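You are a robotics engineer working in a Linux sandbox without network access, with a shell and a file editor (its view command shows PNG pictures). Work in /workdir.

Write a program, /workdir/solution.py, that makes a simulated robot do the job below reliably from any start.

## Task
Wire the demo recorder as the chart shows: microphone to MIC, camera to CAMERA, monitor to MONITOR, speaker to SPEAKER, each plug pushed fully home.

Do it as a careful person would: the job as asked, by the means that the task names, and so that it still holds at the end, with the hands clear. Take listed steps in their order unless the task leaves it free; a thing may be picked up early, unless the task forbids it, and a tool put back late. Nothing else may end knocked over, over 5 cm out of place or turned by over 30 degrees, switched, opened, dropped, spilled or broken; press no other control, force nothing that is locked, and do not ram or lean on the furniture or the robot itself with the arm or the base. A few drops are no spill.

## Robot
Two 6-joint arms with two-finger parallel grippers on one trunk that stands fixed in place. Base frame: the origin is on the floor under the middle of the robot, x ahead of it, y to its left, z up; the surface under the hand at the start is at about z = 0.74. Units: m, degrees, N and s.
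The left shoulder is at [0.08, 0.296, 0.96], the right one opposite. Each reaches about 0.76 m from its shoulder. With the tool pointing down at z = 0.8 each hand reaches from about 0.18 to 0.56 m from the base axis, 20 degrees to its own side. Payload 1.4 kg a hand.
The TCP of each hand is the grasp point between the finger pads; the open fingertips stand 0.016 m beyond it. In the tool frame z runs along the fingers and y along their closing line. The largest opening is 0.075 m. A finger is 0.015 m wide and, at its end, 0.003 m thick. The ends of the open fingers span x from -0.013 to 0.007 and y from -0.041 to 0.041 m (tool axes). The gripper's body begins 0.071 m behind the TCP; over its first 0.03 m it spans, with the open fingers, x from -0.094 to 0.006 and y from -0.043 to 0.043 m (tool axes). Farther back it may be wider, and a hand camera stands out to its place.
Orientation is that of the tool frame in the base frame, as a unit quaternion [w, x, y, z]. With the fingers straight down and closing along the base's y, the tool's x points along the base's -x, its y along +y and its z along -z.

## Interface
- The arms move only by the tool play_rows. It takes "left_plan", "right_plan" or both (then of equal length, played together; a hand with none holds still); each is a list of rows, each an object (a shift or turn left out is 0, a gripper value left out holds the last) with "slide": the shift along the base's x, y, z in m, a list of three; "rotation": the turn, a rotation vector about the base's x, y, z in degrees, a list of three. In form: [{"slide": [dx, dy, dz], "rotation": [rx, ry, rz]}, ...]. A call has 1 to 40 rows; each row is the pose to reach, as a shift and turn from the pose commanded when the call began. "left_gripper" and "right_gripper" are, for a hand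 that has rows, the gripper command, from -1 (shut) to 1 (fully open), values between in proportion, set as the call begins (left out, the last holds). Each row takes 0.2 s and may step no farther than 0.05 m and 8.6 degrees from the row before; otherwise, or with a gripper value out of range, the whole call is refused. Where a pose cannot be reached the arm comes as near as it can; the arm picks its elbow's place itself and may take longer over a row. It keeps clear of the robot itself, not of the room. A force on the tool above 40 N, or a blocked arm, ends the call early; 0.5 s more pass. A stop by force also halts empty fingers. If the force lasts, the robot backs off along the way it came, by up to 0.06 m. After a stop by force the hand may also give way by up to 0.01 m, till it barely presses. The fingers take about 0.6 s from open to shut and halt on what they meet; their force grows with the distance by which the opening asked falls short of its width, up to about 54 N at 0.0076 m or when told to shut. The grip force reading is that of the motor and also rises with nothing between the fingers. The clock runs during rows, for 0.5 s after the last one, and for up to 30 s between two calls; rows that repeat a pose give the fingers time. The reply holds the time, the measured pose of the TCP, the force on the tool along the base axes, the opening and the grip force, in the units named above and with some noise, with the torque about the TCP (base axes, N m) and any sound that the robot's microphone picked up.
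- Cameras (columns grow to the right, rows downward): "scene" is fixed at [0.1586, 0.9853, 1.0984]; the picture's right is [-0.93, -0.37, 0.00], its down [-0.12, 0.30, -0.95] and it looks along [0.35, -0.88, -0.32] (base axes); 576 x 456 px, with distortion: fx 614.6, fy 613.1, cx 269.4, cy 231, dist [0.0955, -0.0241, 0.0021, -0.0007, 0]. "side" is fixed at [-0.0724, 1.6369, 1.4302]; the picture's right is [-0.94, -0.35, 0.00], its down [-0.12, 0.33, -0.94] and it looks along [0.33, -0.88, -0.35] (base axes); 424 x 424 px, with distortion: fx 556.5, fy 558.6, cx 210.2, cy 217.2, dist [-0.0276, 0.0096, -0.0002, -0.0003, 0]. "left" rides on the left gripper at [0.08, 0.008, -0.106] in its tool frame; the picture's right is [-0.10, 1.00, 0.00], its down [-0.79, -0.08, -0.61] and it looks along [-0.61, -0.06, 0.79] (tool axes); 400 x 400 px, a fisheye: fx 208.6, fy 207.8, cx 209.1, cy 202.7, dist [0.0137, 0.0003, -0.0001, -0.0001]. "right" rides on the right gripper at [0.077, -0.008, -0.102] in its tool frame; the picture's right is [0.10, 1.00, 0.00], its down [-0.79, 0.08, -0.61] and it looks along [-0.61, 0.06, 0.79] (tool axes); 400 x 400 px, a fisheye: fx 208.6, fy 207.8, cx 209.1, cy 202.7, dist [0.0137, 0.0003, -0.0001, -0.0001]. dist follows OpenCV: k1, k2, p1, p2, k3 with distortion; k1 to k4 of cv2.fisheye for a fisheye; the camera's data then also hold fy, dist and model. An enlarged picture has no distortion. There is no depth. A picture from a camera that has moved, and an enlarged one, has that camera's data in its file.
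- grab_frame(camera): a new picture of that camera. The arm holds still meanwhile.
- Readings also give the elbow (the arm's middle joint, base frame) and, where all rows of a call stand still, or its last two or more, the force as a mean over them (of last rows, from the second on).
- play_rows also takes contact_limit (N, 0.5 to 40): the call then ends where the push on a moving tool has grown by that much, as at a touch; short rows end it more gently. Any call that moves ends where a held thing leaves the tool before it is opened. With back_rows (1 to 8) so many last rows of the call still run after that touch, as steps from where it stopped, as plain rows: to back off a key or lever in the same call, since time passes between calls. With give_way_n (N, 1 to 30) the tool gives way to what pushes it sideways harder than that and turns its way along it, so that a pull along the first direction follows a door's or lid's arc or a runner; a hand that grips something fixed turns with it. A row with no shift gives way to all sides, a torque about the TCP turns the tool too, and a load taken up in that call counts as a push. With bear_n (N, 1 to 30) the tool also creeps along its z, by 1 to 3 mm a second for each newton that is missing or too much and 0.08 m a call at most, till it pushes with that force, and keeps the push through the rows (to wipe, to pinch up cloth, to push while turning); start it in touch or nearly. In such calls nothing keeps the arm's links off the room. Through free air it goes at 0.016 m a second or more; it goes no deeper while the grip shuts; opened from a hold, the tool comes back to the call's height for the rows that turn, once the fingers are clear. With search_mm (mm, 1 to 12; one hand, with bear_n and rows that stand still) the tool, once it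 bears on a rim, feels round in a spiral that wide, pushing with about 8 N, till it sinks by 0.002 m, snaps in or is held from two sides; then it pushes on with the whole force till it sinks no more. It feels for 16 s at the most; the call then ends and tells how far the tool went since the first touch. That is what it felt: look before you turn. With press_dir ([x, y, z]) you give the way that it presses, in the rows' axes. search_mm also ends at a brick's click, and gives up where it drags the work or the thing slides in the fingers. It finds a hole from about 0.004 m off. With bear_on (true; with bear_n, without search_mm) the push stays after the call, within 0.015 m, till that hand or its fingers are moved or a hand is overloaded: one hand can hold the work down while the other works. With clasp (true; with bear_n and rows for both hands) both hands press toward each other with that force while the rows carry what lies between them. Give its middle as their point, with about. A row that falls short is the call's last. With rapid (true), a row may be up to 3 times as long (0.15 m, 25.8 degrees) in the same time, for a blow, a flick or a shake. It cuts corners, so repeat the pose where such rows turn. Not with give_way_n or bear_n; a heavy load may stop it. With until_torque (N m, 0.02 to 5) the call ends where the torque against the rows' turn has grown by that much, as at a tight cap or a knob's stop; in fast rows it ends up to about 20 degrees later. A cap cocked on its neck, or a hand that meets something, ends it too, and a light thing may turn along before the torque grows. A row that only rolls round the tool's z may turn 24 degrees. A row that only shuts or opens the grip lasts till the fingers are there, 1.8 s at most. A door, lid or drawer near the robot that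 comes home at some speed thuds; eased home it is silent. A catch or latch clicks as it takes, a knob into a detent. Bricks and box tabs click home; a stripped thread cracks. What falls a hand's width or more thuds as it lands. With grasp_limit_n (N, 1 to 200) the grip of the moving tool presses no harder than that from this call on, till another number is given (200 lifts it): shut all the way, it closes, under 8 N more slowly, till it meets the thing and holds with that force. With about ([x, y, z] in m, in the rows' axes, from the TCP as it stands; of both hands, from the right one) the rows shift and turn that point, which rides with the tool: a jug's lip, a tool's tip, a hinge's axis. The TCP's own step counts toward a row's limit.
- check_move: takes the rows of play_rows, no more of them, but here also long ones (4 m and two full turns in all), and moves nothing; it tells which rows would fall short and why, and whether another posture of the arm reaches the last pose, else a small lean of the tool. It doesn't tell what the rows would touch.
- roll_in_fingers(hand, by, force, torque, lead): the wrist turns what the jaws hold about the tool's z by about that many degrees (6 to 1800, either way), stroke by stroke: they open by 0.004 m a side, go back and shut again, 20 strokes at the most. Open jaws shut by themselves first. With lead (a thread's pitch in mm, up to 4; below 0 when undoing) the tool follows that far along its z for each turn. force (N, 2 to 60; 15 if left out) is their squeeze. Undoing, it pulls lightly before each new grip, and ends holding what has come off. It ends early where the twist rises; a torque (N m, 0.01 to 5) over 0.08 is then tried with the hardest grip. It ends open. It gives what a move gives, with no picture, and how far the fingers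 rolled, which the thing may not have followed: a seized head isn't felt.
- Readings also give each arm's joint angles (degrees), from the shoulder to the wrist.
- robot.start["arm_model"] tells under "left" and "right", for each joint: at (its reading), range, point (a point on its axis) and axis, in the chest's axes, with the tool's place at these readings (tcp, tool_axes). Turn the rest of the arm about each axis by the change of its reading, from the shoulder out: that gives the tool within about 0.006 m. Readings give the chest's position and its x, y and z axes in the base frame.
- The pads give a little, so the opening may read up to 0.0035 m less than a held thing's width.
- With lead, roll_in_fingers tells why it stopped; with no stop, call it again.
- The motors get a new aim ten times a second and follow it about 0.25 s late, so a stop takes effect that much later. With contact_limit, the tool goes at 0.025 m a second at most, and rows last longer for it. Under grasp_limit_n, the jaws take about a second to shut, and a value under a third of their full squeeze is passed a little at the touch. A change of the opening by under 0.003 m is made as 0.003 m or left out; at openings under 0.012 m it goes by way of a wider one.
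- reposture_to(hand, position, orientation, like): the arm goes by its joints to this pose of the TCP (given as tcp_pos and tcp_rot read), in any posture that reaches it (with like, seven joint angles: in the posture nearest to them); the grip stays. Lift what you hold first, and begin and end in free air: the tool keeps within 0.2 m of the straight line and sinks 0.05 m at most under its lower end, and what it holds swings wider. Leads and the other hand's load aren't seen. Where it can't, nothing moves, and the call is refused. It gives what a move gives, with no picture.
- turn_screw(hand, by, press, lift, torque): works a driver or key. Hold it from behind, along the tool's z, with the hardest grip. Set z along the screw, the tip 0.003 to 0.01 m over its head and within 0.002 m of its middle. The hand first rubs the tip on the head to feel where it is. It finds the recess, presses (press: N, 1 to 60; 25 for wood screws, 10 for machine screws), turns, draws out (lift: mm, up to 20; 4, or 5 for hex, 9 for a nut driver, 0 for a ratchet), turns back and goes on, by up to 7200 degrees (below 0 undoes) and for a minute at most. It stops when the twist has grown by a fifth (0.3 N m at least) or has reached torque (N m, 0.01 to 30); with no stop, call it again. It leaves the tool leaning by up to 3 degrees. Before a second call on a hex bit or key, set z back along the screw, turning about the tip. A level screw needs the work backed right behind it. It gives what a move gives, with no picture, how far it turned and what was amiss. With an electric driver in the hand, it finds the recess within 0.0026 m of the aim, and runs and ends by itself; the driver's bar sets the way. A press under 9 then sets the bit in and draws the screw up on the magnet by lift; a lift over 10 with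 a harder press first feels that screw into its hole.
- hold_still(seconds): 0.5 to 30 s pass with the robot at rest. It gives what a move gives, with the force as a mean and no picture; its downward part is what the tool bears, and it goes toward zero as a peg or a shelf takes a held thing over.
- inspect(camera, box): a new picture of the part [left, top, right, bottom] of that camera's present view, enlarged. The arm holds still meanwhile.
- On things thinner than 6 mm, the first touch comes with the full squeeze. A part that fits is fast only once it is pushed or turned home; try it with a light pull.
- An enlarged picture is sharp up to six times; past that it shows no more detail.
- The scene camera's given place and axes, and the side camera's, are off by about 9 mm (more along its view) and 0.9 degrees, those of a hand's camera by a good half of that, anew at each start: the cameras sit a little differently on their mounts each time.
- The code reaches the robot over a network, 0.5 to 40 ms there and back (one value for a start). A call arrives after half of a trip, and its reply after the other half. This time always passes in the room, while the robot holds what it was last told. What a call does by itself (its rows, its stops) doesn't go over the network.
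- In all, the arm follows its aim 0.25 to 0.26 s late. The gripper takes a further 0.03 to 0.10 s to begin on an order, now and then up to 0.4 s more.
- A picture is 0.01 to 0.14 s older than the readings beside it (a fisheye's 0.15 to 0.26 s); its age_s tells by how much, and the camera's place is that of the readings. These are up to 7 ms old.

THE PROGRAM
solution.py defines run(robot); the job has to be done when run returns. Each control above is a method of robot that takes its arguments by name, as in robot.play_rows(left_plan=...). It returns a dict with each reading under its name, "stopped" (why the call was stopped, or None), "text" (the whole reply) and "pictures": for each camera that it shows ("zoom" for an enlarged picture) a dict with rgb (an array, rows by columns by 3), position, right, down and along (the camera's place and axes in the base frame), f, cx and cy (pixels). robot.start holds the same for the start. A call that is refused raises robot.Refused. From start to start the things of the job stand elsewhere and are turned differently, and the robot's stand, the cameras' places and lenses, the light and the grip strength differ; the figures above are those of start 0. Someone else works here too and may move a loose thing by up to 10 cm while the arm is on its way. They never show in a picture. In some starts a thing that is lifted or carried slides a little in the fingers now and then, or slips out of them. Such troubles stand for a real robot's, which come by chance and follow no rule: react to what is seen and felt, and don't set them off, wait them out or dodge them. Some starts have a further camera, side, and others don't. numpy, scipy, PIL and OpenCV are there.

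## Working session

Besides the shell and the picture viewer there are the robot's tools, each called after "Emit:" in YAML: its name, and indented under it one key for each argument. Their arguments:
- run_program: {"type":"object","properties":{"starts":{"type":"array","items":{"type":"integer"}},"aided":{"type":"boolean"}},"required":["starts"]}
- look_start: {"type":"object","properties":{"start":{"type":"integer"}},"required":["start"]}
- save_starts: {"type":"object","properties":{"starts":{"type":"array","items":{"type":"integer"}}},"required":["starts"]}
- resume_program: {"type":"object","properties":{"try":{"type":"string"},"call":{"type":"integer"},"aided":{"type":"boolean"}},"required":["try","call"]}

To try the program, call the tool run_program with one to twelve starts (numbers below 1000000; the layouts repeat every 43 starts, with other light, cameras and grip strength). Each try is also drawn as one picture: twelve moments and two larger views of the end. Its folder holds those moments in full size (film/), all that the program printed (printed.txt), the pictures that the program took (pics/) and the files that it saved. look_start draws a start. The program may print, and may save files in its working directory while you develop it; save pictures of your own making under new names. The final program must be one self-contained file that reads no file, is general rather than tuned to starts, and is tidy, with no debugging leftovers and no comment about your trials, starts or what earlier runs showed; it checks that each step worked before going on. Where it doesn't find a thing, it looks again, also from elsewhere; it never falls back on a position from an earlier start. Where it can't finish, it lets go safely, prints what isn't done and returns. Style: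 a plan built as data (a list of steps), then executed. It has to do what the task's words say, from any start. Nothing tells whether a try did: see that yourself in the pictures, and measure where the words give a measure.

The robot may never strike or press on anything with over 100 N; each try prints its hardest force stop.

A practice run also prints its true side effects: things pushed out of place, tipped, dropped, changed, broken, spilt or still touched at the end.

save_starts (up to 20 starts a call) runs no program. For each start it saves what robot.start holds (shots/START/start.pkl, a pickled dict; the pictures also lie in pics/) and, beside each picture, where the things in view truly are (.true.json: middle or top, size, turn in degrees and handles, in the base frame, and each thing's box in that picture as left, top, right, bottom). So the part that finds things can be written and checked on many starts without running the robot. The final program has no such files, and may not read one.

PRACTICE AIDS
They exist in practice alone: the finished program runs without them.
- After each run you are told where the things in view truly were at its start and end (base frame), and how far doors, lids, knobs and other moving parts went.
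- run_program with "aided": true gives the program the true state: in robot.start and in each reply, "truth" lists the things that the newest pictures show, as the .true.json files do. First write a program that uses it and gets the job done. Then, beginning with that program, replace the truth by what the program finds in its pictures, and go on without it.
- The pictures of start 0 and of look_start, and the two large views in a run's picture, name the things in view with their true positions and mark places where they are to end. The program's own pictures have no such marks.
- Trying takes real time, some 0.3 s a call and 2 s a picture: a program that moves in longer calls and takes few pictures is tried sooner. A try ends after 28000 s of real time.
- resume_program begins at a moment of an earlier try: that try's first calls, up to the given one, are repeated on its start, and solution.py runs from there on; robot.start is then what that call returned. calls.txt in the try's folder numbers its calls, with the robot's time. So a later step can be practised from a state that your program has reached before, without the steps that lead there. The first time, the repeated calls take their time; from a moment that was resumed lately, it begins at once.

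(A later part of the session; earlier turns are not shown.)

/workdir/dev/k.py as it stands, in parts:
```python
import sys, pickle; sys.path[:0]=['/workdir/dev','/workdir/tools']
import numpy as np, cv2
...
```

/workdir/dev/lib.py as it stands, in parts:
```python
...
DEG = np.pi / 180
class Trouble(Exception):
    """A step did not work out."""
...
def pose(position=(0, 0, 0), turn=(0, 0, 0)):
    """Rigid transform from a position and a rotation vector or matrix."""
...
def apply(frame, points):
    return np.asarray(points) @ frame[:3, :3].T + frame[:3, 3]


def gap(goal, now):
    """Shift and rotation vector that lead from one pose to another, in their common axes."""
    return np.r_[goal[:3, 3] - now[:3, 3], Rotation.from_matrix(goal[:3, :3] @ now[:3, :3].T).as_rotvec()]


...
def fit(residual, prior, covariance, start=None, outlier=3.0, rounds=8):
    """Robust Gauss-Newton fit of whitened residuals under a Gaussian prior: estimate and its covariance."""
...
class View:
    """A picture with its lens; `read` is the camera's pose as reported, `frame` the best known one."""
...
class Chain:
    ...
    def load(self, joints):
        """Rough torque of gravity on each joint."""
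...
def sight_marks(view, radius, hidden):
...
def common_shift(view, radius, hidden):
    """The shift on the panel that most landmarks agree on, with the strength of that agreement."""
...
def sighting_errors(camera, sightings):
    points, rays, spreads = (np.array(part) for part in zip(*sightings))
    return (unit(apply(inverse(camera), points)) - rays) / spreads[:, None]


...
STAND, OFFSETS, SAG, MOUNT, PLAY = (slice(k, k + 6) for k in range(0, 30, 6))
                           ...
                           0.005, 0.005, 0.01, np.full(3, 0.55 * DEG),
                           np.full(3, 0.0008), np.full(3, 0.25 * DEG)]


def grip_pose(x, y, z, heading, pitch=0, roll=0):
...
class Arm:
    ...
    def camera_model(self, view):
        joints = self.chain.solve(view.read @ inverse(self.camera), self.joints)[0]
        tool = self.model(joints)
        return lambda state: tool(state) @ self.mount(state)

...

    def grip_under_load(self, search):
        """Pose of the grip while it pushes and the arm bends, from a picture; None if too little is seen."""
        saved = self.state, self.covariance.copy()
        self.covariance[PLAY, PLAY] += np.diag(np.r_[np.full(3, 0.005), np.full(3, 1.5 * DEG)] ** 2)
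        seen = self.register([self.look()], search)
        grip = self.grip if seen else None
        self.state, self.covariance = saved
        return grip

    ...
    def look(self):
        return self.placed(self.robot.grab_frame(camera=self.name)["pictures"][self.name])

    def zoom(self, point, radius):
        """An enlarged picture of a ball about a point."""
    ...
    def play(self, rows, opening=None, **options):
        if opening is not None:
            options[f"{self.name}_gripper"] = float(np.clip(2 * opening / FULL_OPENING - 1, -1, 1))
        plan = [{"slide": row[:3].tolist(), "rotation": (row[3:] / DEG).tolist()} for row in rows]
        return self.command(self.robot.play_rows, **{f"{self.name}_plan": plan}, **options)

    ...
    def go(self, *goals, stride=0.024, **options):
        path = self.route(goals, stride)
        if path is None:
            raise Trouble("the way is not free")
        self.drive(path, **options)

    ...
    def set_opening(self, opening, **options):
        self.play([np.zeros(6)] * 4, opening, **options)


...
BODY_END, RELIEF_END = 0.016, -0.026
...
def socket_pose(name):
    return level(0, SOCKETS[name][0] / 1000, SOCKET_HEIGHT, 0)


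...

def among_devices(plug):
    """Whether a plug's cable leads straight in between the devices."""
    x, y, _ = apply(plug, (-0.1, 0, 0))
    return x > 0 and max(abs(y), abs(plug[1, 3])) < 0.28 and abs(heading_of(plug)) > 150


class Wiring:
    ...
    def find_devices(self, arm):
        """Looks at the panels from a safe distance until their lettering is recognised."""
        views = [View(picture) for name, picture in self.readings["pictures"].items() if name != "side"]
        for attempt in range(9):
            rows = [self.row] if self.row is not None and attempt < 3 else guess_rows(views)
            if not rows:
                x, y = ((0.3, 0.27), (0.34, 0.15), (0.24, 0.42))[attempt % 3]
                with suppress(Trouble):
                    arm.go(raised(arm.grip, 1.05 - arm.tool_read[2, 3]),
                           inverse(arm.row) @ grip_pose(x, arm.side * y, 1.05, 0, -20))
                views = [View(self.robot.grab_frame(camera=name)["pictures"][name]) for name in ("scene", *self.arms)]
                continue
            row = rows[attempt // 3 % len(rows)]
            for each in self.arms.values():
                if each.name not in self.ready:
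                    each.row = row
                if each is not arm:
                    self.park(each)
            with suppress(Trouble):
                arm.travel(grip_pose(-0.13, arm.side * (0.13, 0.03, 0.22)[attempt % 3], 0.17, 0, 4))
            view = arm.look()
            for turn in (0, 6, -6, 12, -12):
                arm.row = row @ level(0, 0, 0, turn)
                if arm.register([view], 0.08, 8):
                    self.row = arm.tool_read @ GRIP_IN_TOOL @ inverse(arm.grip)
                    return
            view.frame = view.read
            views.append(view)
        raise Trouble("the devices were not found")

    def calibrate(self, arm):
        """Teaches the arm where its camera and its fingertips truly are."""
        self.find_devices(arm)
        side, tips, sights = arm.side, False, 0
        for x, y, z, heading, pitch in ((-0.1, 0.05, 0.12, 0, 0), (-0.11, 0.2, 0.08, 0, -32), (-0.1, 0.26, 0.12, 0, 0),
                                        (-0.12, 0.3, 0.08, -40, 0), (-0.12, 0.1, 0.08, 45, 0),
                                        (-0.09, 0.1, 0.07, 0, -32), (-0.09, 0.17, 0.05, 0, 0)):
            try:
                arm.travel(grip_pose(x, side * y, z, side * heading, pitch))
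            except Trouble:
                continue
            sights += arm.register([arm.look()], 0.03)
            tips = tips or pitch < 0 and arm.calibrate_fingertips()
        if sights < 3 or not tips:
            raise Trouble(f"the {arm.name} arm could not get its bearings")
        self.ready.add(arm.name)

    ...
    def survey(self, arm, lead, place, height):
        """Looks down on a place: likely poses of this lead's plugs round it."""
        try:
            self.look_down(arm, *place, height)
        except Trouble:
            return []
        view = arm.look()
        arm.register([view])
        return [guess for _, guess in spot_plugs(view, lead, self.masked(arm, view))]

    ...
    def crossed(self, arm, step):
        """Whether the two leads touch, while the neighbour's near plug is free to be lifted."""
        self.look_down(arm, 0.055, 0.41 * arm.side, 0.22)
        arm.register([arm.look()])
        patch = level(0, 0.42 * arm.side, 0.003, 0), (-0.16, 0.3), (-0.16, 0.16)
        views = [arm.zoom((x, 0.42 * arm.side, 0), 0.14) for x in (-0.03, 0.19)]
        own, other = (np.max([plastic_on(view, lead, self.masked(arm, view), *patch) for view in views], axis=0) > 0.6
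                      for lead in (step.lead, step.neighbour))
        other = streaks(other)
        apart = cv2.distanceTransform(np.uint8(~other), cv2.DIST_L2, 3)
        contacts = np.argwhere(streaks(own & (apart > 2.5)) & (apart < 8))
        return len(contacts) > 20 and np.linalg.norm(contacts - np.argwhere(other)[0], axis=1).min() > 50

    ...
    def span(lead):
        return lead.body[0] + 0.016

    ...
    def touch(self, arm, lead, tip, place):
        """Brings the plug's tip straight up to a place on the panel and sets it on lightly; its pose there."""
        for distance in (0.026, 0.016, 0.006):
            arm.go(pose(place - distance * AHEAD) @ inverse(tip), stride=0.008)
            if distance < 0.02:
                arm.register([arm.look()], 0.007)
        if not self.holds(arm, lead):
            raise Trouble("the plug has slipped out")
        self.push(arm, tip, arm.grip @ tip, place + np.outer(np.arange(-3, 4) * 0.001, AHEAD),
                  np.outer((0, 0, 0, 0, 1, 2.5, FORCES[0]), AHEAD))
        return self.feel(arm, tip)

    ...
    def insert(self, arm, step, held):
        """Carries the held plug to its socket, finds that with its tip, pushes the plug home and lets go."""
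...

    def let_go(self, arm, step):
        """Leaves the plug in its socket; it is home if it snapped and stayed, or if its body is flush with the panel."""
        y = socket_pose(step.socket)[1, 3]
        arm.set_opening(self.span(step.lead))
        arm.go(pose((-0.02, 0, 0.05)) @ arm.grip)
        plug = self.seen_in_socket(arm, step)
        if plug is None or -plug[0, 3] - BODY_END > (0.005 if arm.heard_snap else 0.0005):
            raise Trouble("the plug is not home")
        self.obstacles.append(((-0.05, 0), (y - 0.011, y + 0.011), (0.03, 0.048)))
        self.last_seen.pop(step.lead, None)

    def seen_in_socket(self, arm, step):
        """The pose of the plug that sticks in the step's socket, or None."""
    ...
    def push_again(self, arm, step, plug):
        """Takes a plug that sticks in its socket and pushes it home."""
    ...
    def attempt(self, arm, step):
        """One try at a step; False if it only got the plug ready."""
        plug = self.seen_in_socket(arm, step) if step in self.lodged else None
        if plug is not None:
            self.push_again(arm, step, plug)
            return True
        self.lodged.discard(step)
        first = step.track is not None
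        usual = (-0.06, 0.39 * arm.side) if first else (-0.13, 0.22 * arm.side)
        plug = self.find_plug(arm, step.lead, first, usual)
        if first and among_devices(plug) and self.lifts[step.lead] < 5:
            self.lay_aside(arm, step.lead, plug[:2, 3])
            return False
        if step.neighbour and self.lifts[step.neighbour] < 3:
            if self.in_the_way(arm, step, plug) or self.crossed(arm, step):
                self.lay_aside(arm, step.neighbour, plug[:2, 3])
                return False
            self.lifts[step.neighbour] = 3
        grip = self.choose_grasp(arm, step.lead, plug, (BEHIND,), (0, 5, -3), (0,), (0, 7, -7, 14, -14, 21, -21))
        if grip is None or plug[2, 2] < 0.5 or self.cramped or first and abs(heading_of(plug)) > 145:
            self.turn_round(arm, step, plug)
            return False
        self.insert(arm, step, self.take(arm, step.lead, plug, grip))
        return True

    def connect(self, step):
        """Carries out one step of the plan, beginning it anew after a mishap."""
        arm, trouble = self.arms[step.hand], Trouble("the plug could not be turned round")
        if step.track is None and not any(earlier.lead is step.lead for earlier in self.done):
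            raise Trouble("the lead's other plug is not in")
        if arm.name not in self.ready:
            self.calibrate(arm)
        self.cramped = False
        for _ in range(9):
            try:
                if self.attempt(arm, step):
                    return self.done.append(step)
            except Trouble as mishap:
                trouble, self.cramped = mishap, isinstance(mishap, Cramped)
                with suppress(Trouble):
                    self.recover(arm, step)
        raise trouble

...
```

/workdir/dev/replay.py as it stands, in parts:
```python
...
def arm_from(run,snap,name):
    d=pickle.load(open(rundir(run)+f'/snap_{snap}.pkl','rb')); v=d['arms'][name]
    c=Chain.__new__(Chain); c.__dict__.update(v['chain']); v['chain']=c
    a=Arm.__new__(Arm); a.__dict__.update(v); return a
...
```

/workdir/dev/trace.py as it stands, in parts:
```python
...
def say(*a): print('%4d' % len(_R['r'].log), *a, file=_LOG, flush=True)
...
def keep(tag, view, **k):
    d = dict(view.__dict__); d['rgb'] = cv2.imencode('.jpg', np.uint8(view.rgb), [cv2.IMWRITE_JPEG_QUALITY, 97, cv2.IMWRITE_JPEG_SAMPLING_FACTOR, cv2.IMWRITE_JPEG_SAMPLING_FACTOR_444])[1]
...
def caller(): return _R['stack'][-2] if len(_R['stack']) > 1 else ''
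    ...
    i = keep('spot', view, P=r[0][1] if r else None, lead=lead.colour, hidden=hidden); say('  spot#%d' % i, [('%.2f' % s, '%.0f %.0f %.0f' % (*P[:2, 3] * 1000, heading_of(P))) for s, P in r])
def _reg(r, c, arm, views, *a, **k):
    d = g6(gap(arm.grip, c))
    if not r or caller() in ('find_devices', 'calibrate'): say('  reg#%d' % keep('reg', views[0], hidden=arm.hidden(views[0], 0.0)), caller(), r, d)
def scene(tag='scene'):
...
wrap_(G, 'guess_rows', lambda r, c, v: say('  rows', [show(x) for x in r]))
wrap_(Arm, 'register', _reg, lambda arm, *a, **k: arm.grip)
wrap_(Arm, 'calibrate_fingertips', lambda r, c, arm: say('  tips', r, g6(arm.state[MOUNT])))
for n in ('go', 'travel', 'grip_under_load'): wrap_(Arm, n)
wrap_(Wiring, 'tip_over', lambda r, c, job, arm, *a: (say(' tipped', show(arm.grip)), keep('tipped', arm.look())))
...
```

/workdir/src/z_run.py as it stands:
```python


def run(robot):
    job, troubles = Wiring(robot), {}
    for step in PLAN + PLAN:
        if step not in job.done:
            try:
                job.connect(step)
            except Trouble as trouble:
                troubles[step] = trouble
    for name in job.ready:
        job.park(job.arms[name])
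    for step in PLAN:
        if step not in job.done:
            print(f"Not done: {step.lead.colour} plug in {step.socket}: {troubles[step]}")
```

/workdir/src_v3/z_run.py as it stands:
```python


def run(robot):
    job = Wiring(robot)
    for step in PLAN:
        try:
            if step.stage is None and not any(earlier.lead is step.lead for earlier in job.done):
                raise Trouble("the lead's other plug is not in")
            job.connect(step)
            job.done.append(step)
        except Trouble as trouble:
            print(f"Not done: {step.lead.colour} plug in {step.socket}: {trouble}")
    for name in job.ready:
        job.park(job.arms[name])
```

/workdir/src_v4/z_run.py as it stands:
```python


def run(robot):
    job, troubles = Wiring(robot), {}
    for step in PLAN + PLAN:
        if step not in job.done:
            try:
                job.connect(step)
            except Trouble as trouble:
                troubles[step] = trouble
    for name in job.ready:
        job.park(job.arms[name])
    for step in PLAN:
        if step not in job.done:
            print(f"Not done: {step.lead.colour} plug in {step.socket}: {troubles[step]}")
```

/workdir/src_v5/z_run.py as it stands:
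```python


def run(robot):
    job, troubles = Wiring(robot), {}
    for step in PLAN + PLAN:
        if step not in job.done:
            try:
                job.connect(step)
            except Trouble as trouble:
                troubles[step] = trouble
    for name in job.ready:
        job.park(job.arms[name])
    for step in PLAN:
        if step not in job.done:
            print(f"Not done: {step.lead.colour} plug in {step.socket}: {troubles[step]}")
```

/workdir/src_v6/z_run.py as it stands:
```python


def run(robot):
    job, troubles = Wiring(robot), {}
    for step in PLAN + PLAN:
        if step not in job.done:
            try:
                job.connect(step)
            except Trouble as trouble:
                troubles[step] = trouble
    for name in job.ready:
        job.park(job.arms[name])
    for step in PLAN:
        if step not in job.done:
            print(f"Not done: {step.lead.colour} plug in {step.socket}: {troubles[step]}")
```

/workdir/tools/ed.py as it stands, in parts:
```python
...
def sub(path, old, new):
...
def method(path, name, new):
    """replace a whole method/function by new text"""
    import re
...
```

```bash
cd /workdir && cat > /tmp/e.py <<'EOF'
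import sys,re; sys.path.insert(0,'/workdir/tools')
from ed import *
method(C,'register','''
    def register(self, view, search=0.005, least=4, bent=False):
        """Refines the calibration on the lettering in a picture; True if enough of that was seen.

        An arm that pushes, or is stretched far, may be `bent` well beyond its usual play.
        """
        camera, state, prior = self.camera_model(view), self.state.copy(), self.covariance.copy()
        prior[PLAY, PLAY] += bent * np.diag(BENT_SPREAD ** 2)
        view.frame = camera(state)
        hidden = self.hidden(view, 0.0)
        if search > 0.008:
            state[:3] -= self.row[:3, :3] @ common_shift(view, search, hidden)[1]
        for radius in (0.012, 0.007, 0.004) if search > 0.008 else (search,):
            view.frame = camera(state)
            found = sight_marks(view, radius, hidden)
            if len(found) < least:
                break
            state, covariance = fit(lambda trial: sighting_errors(camera(trial), found).ravel(),
                                    self.state, prior, state)
        agreed = (np.linalg.norm(sighting_errors(camera(state), found), axis=1) < 3).sum() if found else 0
        good = agreed >= max(least, 0.6 * len(found))
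        if good:
            self.state, self.covariance = state, covariance
        view.frame = camera(self.state)
        return good

    def locate(self, search=0.005):
        """Takes a picture to make sure of where the hand is; True if the lettering told that."""
        view = self.look()
        return self.register(view, search) or self.register(view, 0.03, 9, bent=True)
''')
method(C,'grip_under_load','''
    def grip_under_load(self, search):
        """Pose of the grip while it pushes and the arm bends, from a picture; None if too little is seen."""
        saved = self.state, self.covariance
        grip = self.grip if self.register(self.look(), search, bent=True) else None
        self.state, self.covariance = saved
        return grip
''')
sub(C,'''np.full(3, 0.0008), np.full(3, 0.25 * DEG)]
''','''np.full(3, 0.0008), np.full(3, 0.25 * DEG)]
BENT_SPREAD = np.r_[np.full(3, 0.005), np.full(3, 1.5 * DEG)]
''')
sub(J,'arm.register([view], 0.08, 8)','arm.register(view, 0.08, 8)')
sub(J,'arm.register([arm.look()], 0.03)','arm.register(arm.look(), 0.03)')
sub(J,'arm.register([view])','arm.register(view)')
sub(J,'''            arm.register([arm.look()], 0.007)
            view = arm.zoom(apply(home''','''            if not arm.locate(0.007):
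                continue
            view = arm.zoom(apply(home''')
s=open(J).read().replace('arm.register([arm.look()], 0.007)','arm.locate(0.007)').replace('arm.register([arm.look()])','arm.locate()'); open(J,'w').write(s)
method(J,'let_go','''
    def let_go(self, arm, step):
        """Leaves the plug in its socket, and sees that it is home."""
        arm.set_opening(self.span(step.lead))
        arm.go(pose((-0.02, 0, 0.05)) @ arm.grip)
        if not is_home(self.seen_in_socket(arm, step), arm.heard_snap):
            raise Trouble("the plug is not home")
''')
sub(J,'''def among_devices(plug):''','''def is_home(plug, snapped):
    """A plug is home if it snapped and stayed, or if its body is flush with the panel."""
    return plug is not None and -plug[0, 3] - BODY_END < (0.005 if snapped else 0.0005)


def among_devices(plug):''')
sub(J,'''            self.push_again(arm, step, plug)
            return True''','''            if not is_home(plug, False):
                self.push_again(arm, step, plug)
            return True''')
sub(J,'''                    return self.done.append(step)
''','''                    y = socket_pose(step.socket)[1, 3]
                    self.obstacles.append(((-0.05, 0), (y - 0.011, y + 0.011), (0.03, 0.048)))
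                    self.last_seen.pop(step.lead, None)
                    return self.done.append(step)
''')
sub(T,"def _reg(r, c, arm, views, *a, **k):","def _reg(r, c, arm, view, *a, **k):")
sub(T,"if not r or caller() in ('find_devices', 'calibrate'): say('  reg#%d' % keep('reg', views[0], hidden=arm.hidden(views[0], 0.0)), caller(), r, d)",
 "if not r and caller() not in ('survey', 'take', 'crossed') or caller() in ('find_devices', 'calibrate') or r and k.get('bent') and caller() != 'grip_under_load': say('  reg#%d' % keep('reg', view, hidden=arm.hidden(view, 0.0)), caller(), r, d)")
EOF
python3 /tmp/e.py && tools/build.sh src/z_run.py dev/trace.py && cd dev && python3 - <<'EOF'
from replay import *
import time
run='036_start123'; K=pickle.load(open(f'/workdir/runs/{run}/keep.pkl','rb')); log=pickle.load(open(f'/workdir/runs/{run}/log.pkl','rb'))
for i,k in enumerate(K):
    if k['tag']=='reg' and k['call']>100:
        arm=arm_from(run,'MONITOR' if k['call']<270 else 'monitor','right' if k['call']>260 else 'left')
        for l in log[:k['call']]:
            if l[0]=='play_rows': arm.readings.update(l[2])
        if k['call']<260: continue
        v=View.__new__(View); v.__dict__.update(k['view']); v.rgb=np.float32(cv2.imdecode(v.rgb,1)); f=v.frame.copy(); g=arm.grip
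        t=time.time(); r=arm.register(v,0.03,9,bent=True); print(i,k['call'],r,(gap(v.frame,f)*[1e3,1e3,1e3,57,57,57]).round(1),'%.1fs'%(time.time()-t))
EOF
```

```text
104 279 True [-0.  -0.1 -0.1  0.  -0.   0. ] 0.2s
105 281 True [-0.1 -0.  -0.2  0.  -0.   0. ] 0.2s
106 283 True [-1.1  0.4 -0.5 -0.1 -0.2 -0.1] 0.1s
107 287 True [-0.2  0.1  0.  -0.  -0.  -0. ] 0.2s
108 289 True [ 0.1 -0.1  0.5 -0.   0.1  0. ] 0.1s
109 291 True [-0.2 -0.1 -0.4  0.  -0.1  0. ] 0.1s
110 293 True [-0.6  0.  -0.7  0.  -0.2 -0. ] 0.1s
111 295 True [ 0.5 -0.1  1.3  0.   0.3  0. ] 0.1s
124 320 False [ 2.3  4.4 -0.5 -0.2  0.7  0.8] 0.0s
132 356 True [12.6 -1.3 -3.   0.2  0.3 -0.3] 0.2s
138 397 True [ 8.8 -2.  -2.4  0.1  0.3 -0.1] 0.2s
164 503 False [ 4.3 -2.8 -1.7  0.7 -0.1  0.5] 0.0s
```

```bash
cd /workdir && wc -l src/*.py && cat tools/build.sh && ls runs | tail -5
```

```text
  207 src/a_geometry.py
  152 src/b_panels.py
  355 src/c_arm.py
  183 src/d_plugs.py
  572 src/e_job.py
   15 src/z_run.py
 1484 total
#!/bin/bash
# build.sh [extra files]: concatenate src parts (+ extras) into solution.py and dev/lib.py
cd /workdir; cat src/[a-y]_*.py > dev/lib.py; cat dev/lib.py "$@" > solution.py; python3 -c "import ast;ast.parse(open('solution.py').read())"
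036_start52
036_start56
036_start61
036_start70
036_start89
```

```bash
cd /workdir && cat src/a_geometry.py src/b_panels.py
```

```text
"""Wires the demo recorder: four leads, eight plugs, each pushed home by the nearer arm.

All planning is done in the row frame: its origin lies on the bench under the middle of the recorder's
panel, x points into the devices, y to the left and z up. Lengths are in metres, headings in degrees.
Each arm learns where it truly is in that frame from the lettering on the panels.
"""
import functools
import itertools
from collections import Counter, namedtuple
from contextlib import suppress

import cv2
import numpy as np
from PIL import Image, ImageDraw, ImageFont
from scipy.spatial.transform import Rotation

BENCH_HEIGHT = 0.74
SOCKET_HEIGHT = 0.04
BENCH_EDGE, BENCH_SIDE = -0.205, 0.6
# Boxes round the devices: their cases, the microphone, camera, monitor and speaker on them, and the chart behind.
FIXTURES = [((0, 0.125), (-0.298, 0.293), (0, 0.069)), ((0.068, 0.12), (0.238, 0.272), (0, 0.26)),
            ((0.052, 0.145), (0.14, 0.192), (0, 0.18)), ((0.055, 0.125), (-0.295, -0.115), (0, 0.15)),
            ((0.15, 0.35), (-0.25, 0.25), (0, 0.28))]
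DEG = np.pi / 180


class Trouble(Exception):
    """A step did not work out."""


class Cramped(Trouble):
    """A cable lies where the fingers have to go."""


class Missed(Trouble):
    """The plug is still well held, but has not found its socket."""


# ---------------------------------------------------------------- geometry

def pose(position=(0, 0, 0), turn=(0, 0, 0)):
    """Rigid transform from a position and a rotation vector or matrix."""
    result = np.eye(4)
    turn = np.asarray(turn, float)
    result[:3, :3] = turn if turn.ndim == 2 else cv2.Rodrigues(turn)[0]
    result[:3, 3] = position
    return result


def inverse(frame):
    return pose(-frame[:3, 3] @ frame[:3, :3], frame[:3, :3].T)


def apply(frame, points):
    return np.asarray(points) @ frame[:3, :3].T + frame[:3, 3]


def gap(goal, now):
    """Shift and rotation vector that lead from one pose to another, in their common axes."""
    return np.r_[goal[:3, 3] - now[:3, 3], Rotation.from_matrix(goal[:3, :3] @ now[:3, :3].T).as_rotvec()]


def level(x, y, z, heading):
    return pose((x, y, z), (0, 0, heading * DEG))


def heading_of(frame):
    return np.arctan2(frame[1, 0], frame[0, 0]) / DEG


def wrap(degrees):
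    return (degrees + 180) % 360 - 180


def unit(vectors):
    return vectors / np.linalg.norm(vectors, axis=-1, keepdims=True)


def corners(xs, ys, zs):
    return np.array([(x, y, z) for x in xs for y in ys for z in zs], float)


def distance_to(boxes, points):
    """Least distance from the points to the boxes, below zero inside one."""
    boxes = np.asarray(boxes)
    outside = np.maximum(boxes[..., 0] - points[:, None], points[:, None] - boxes[..., 1])
    return (np.linalg.norm(np.maximum(outside, 0), axis=2) + np.minimum(outside.max(2), 0)).min()


def fit(residual, prior, covariance, start=None, outlier=3.0, rounds=8):
    """Robust Gauss-Newton fit of whitened residuals under a Gaussian prior: estimate and its covariance."""
    root = np.linalg.cholesky(covariance)
    now = np.zeros(len(prior)) if start is None else np.linalg.solve(root, start - prior)
    for turn in range(rounds):
        error = residual(prior + root @ now)
        slope = np.array([residual(prior + root @ now + 1e-3 * column) - error for column in root.T]).T / 1e-3
        weight = 1 / (1 + (error / max(outlier, 2.5 * np.median(np.abs(error)))) ** 2)
        normal = slope.T @ (weight[:, None] * slope) + np.eye(len(prior))
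        step = np.linalg.solve(normal, slope.T @ (weight * error) + now)
        now -= step
        if step @ normal @ step < 0.02:
            break
    return prior + root @ now, root @ np.linalg.inv(normal) @ root.T


class View:
    """A picture with its lens; `read` is the camera's pose as reported, `frame` the best known one."""

    def __init__(self, picture):
        self.rgb = np.asarray(picture["rgb"], np.float32)
        left, _, right = np.linalg.svd(np.array([picture["right"], picture["down"], picture["along"]], float).T)
        self.read = self.frame = pose(picture["position"], left @ right)
        self.focal = np.array([picture["f"], picture.get("fy", picture["f"])])
        self.centre = np.array([picture["cx"], picture["cy"]]) - 0.5
        self.size = np.array(self.rgb.shape[1::-1])
        self.model = picture.get("model")
        self.dist = picture.get("dist")

    def local(self, points):
        return (np.asarray(points) - self.frame[:3, 3]) @ self.frame[:3, :3]

    def pixels(self, local):
        k = self.dist
        if self.model == "fisheye":
            radius = np.hypot(local[..., 0], local[..., 1]) + 1e-12
            angle = np.arctan2(radius, local[..., 2])
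            bent = angle * np.polyval([k[3], k[2], k[1], k[0], 1], np.minimum(angle, 1.6) ** 2)
            flat = local[..., :2] * (bent / radius)[..., None]
        else:
            flat = local[..., :2] / np.maximum(local[..., 2:], 1e-4)
            if self.model:
                flat = flat * np.polyval([k[4], k[1], k[0], 1], np.minimum((flat ** 2).sum(-1), 1))[..., None]
        return flat * self.focal + self.centre

    def project(self, points):
        return self.pixels(self.local(points))

    def sees(self, points, margin=3):
        pixels = self.project(points)
        inside = ((pixels > margin) & (pixels < self.size - 1 - margin)).all(-1)
        if self.model == "fisheye":
            inside &= np.linalg.norm(pixels - self.size / 2, axis=-1) < 0.52 * self.size[0]
        return inside

    def sample(self, points, image=None):
        pixels = np.float32(self.project(points))
        return cv2.remap(self.rgb if image is None else image, pixels[..., 0], pixels[..., 1], cv2.INTER_LINEAR)

    def cover(self, solids):
        """Mask of the pixels that these convex solids (arrays of corner points) cover."""
        mask = np.zeros(self.rgb.shape[:2], np.uint8)
        for solid in solids:
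            local = self.local(solid)
            if self.model != "fisheye":
                local = local[local[:, 2] > 0.005]
            if len(local) > 2:
                outline = cv2.convexHull(np.int32(np.clip(self.pixels(local), -3000, 3000) * 8))
                cv2.fillConvexPoly(mask, outline, 1, shift=3)
        return mask > 0


class Chain:
    """Kinematics of one arm as its motors see it; joint angles in radians."""

    def __init__(self, model, chest):
        self.used = [k for k, axis in enumerate(model["axis"]) if np.any(axis)]
        self.rest = np.array(model["at"])[self.used] * DEG
        self.limits = np.array(model["range"])[self.used] * DEG
        self.points = apply(chest, model["point"])[self.used]
        self.axes = unit(np.array(model["axis"])[self.used]) @ chest[:3, :3].T
        left, _, right = np.linalg.svd(np.array(model["tool_axes"]).T)
        self.tool = chest @ pose(model["tcp"], left @ right)

    def forward(self, joints):
        """Pose of the tool, and a point on each joint's axis with its direction."""
        frame, points, axes = np.eye(4), [], []
        for point, axis, angle in zip(self.points, self.axes, joints - self.rest):
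            points.append(frame[:3, :3] @ point + frame[:3, 3])
            axes.append(frame[:3, :3] @ axis)
            turn = cv2.Rodrigues(axis * angle)[0]
            frame = frame @ pose(point - turn @ point, turn)
        return frame @ self.tool, np.array(points), np.array(axes)

    def solve(self, goal, joints):
        """Joint angles nearest to the goal, and by how much (m) they miss it."""
        for _ in range(40):
            tool, points, axes = self.forward(joints)
            error = gap(goal, tool) * [1, 1, 1, 0.2, 0.2, 0.2]
            if np.linalg.norm(error) < 2e-5:
                break
            slope = np.vstack([np.cross(axes, tool[:3, 3] - points).T, 0.2 * axes.T])
            step = np.linalg.solve(slope.T @ slope + (2e-5 + error @ error) * np.eye(6), slope.T @ error)
            moved = np.clip(joints + step / max(1, np.abs(step).max() / 0.4), *self.limits.T)
            if np.abs(moved - joints).max() < 2e-5:
                break
            joints = moved
        return joints, np.linalg.norm(error)

    def load(self, joints):
        """Rough torque of gravity on each joint."""
        tool, points, axes = self.forward(joints)
        masses = ((1, points[1:3].mean(0), 1.2), (2, points[2:4].mean(0), 1.0), (3, points[4], 0.4),
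                  (4, points[5], 0.35), (5, apply(tool, (-0.035, 0, -0.1)), 0.7))
        torque = np.zeros(6)
        for last, place, mass in masses:
            torque[:last + 1] += 9.81 * mass * np.cross(place - points, axes)[:last + 1, 2]
        return torque


# ---------------------------------------------------------------- the devices and their panels

# Letter metrics in thousandths of an em: advance, left and right edge of the ink.
GLYPHS = dict(A=(722, 25, 699), C=(722, 41, 692), D=(722, 67, 680), E=(667, 67, 628), H=(722, 67, 655),
              I=(278, 67, 211), K=(722, 67, 714), M=(833, 67, 766), N=(722, 67, 655), O=(778, 41, 736),
              P=(667, 67, 633), R=(722, 67, 703), S=(667, 29, 627), T=(611, 11, 599), U=(722, 60, 661))
# Lettering, in mm: text, y and z of its middle, em size.
UPPER, LOWER = 57.85, 13.65
WORDS = (("OUT", 255.3, UPPER, 11.8), ("MICROPHONE", 255.1, LOWER, 8.7), ("OUT", 166.3, UPPER, 11.8),
         ("CAMERA", 166.3, LOWER, 12.3), ("MIC", 84.3, UPPER, 11.7), ("CAMERA", 28.4, UPPER, 10.65),
         ("MONITOR", -27.6, UPPER, 9.93), ("SPEAKER", -83.5, UPPER, 9.66), ("RECORDER", 0.45, LOWER, 10.48),
         ("IN", -165.4, UPPER, 12), ("MONITOR", -165.5, LOWER, 12.24), ("IN", -259.4, UPPER, 12),
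         ("SPEAKER", -259.3, LOWER, 12.27))
# Sockets, in mm: y of the middle, width and height (equal for a round one).
SOCKETS = {"microphone": (255, 7.4, 7.4), "camera": (166, 15.2, 5.6), "MIC": (84, 7.4, 7.4),
           "CAMERA": (28, 15.2, 5.6), "MONITOR": (-28, 15.2, 5.6), "SPEAKER": (-84, 4.5, 4.5),
           "monitor": (-166, 15.2, 5.6), "speaker": (-260, 4.5, 4.5)}
INK_STEP, INK_LEFT, INK_TOP = 0.0002, 0.32, 0.07

Sighting = namedtuple("Sighting", "point ray spread")


def draw_panels():
    """The ink on the panels as one picture, and the landmarks in it (y, z, width, height)."""
    font, marks = ImageFont.load_default(200), []
    ink = np.zeros((700, 6400), np.float32)
    for text, y, z, em in WORDS:
        y = begin = y + sum(GLYPHS[letter][0] for letter in text) * em / 2000
        top, bottom = round(700 - 10 * z - 3.45 * em), round(700 - 10 * z + 3.45 * em)
        for letter in text:
            glyph = Image.new("L", (300, 300))
            ImageDraw.Draw(glyph).text((30, 10), letter, 255, font, stroke_width=6)
            advance, first, last = np.array(GLYPHS[letter]) * em / 1000
            left, right = round(3200 - 10 * (y - first)), round(3200 - 10 * (y - last))
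            ink[top:bottom, left:right] = cv2.resize(np.float32(glyph.crop(glyph.getbbox())) / 255,
                                                     (right - left, bottom - top), interpolation=cv2.INTER_AREA)
            y -= advance
        cuts = np.linspace(begin + 1.2, y - 1.2, max(1, round((begin - y) / 22)) + 1)
        marks += [((a + b) / 2, z, a - b, 0.69 * em + 3.4) for a, b in zip(cuts, cuts[1:])]
    up, across = np.ogrid[69.95:0:-0.1, 319.95:-320:-0.1]
    up = up - SOCKET_HEIGHT * 1000
    for y, width, height in SOCKETS.values():
        ink[np.hypot(across - y, up) < width / 2 if width == height
            else (abs(across - y) < width / 2) & (abs(up) < height / 2)] = 1
        marks.append((y, SOCKET_HEIGHT * 1000, width + 8, height + 8))
    return cv2.resize(ink, None, fx=0.5, fy=0.5, interpolation=cv2.INTER_AREA), np.array(marks) / 1000


INK, MARKS = draw_panels()


@functools.lru_cache(None)
def mark_picture(index, step, blur_y, blur_z):
    y, z, width, height = MARKS[index]
    column, row = (INK_LEFT - y) / INK_STEP - 0.5, (INK_TOP - z) / INK_STEP - 0.5
    first = int(column) - 150
    soft = cv2.GaussianBlur(INK[:, first:first + 300], (0, 0), sigmaX=blur_y, sigmaY=blur_z)
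    wide, high = int(width / 2 / step), int(height / 2 / step)
    rows, columns = np.mgrid[-high:high + 1, -wide:wide + 1] * step / INK_STEP
    return -cv2.remap(soft, np.float32(columns + column - first), np.float32(rows + row), cv2.INTER_LINEAR)


def match_marks(view, radius, hidden):
    """For each landmark in view: its place, the pixel's size there, and a map of how well it fits nearby."""
    grey = view.rgb.mean(2)
    for index, (y, z, _, _) in enumerate(MARKS):
        point = np.array([0, y, z])
        if view.frame[0, 3] > -0.02 or not view.sees(point, 6):
            continue
        pixels = view.project(point + [[0, 0, 0], [0, 0.001, 0], [0, 0, 0.001]])
        grain = 0.001 / np.linalg.norm(pixels[1:] - pixels[0], axis=1)
        if grain.max() > 0.0035 or hidden[int(pixels[0, 1]), int(pixels[0, 0])]:
            continue
        step = INK_STEP if grain.min() < 0.0004 and radius < 0.005 else 0.0005
        wanted = mark_picture(index, step, *np.maximum(1, np.round(0.8 * grain / INK_STEP)))
        high, wide = np.array(wanted.shape) // 2 + int(radius / step)
        down, right = np.mgrid[-high:high + 1, -wide:wide + 1] * step
        seen = view.sample(point - np.dstack([0 * down, right, down]), grey)
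        yield point, grain.min(), step, cv2.matchTemplate(seen, wanted, cv2.TM_CCOEFF_NORMED)


def best_shift(scores, step):
    """Height and place (as a shift on the panel) of a score map's peak; no height if it lies on the rim."""
    row, column = np.unravel_index(scores.argmax(), scores.shape)
    middle = len(scores) // 2
    if max(abs(row - middle), abs(column - middle)) == middle:
        return 0, np.zeros(3)
    fine = [(a - c) / (2 * (a - 2 * b + c) - 1e-9)
            for a, b, c in (scores[row, column - 1:column + 2], scores[row - 1:row + 2, column])]
    return scores[row, column], -step * np.array([0, column - middle + fine[0], row - middle + fine[1]])


def sight_marks(view, radius, hidden):
    found = []
    for point, grain, step, scores in match_marks(view, radius, hidden):
        score, shift = best_shift(scores, step)
        if score > 0.74:
            local = view.local(point + shift)
            found.append(Sighting(point, unit(local), np.hypot(0.00012, 0.17 * grain) / np.linalg.norm(local)))
    return found


def common_shift(view, radius, hidden):
    """The shift on the panel that most landmarks agree on, with the strength of that agreement."""
    votes = np.zeros((2 * int(radius / 0.0005) + 1,) * 2, np.float32)
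    for point, _, step, scores in match_marks(view, radius, hidden):
        aside = abs(point[1] - view.frame[1, 3])
        slack = 2 * int((0.001 + 0.05 * aside) / step) + 1
        votes += cv2.dilate(np.clip(scores - 0.45, 0, 1) ** 2, np.ones((slack, slack))) / (1 + (aside / 0.15) ** 2)
    return best_shift(cv2.GaussianBlur(votes, (0, 0), 1.5), 0.0005)


def sighting_errors(camera, sightings):
    points, rays, spreads = (np.array(part) for part in zip(*sightings))
    return (unit(apply(inverse(camera), points)) - rays) / spreads[:, None]


def guess_rows(views):
    """Likely poses of the row frame in the base frame, best first, from the recorder's blue top and red key."""
    step, half = 0.005, 36
    x, y = np.mgrid[-0.15:0.85:step, -0.8:0.8:step]
    plane = np.dstack([x, y, np.full_like(x, BENCH_HEIGHT + 0.069)])
    layers = []
    for view in views:
        red, green, blue = np.log(cv2.GaussianBlur(view.rgb, (0, 0), 0.8) + 12).transpose(2, 0, 1)
        shown = view.sees(plane)
        layers.append([shown * view.sample(plane, np.float32(np.clip(tint, 0, 1)))
                       for tint in ((blue - red - 0.15) / 0.25, (red - np.maximum(green, blue) - 0.45) / 0.3)])
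    offsets = np.dstack(np.mgrid[-half:half + 1, -half:half + 1] * step)
    guesses = []
    for heading in range(-75, 76, 3):
        ahead, aside = (offsets @ level(0, 0, 0, heading)[:2, :2] - (0.055, 0)).transpose(2, 0, 1)
        top = (abs(ahead) < 0.055) & (abs(aside) < 0.115)
        rim = (abs(ahead) < 0.085) & (abs(aside) < 0.15) & ~top
        key = np.uint8((abs(ahead) < 0.015) & (abs(aside + 0.06) < 0.015))
        shape = np.float32(top / top.sum() - rim / rim.sum())
        score = sum(cv2.dilate(np.float32(np.maximum(0, cv2.filter2D(np.float32(blue), -1, shape))
                                          * (1 + cv2.dilate(np.float32(red), key).clip(0))), np.ones((3, 3)))
                    for blue, red in layers)
        score = cv2.GaussianBlur(score, (0, 0), 1.5)
        facing = x * np.cos(heading * DEG) + y * np.sin(heading * DEG)
        score *= (facing > 0.3) & (np.hypot(x, y) < 0.62)
        best = np.unravel_index(score.argmax(), score.shape)
        guesses.append((score[best], x[best], y[best], heading))
    rows = []
    for score, *place, heading in sorted(guesses, reverse=True):
        row = level(*place, BENCH_HEIGHT, heading)
        if score > 0.15 and all(np.linalg.norm(gap(row, other) * [1, 1, 1, 0, 0, 0.2]) > 0.04 for other in rows):
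            rows.append(row)
    return rows[:4]
```

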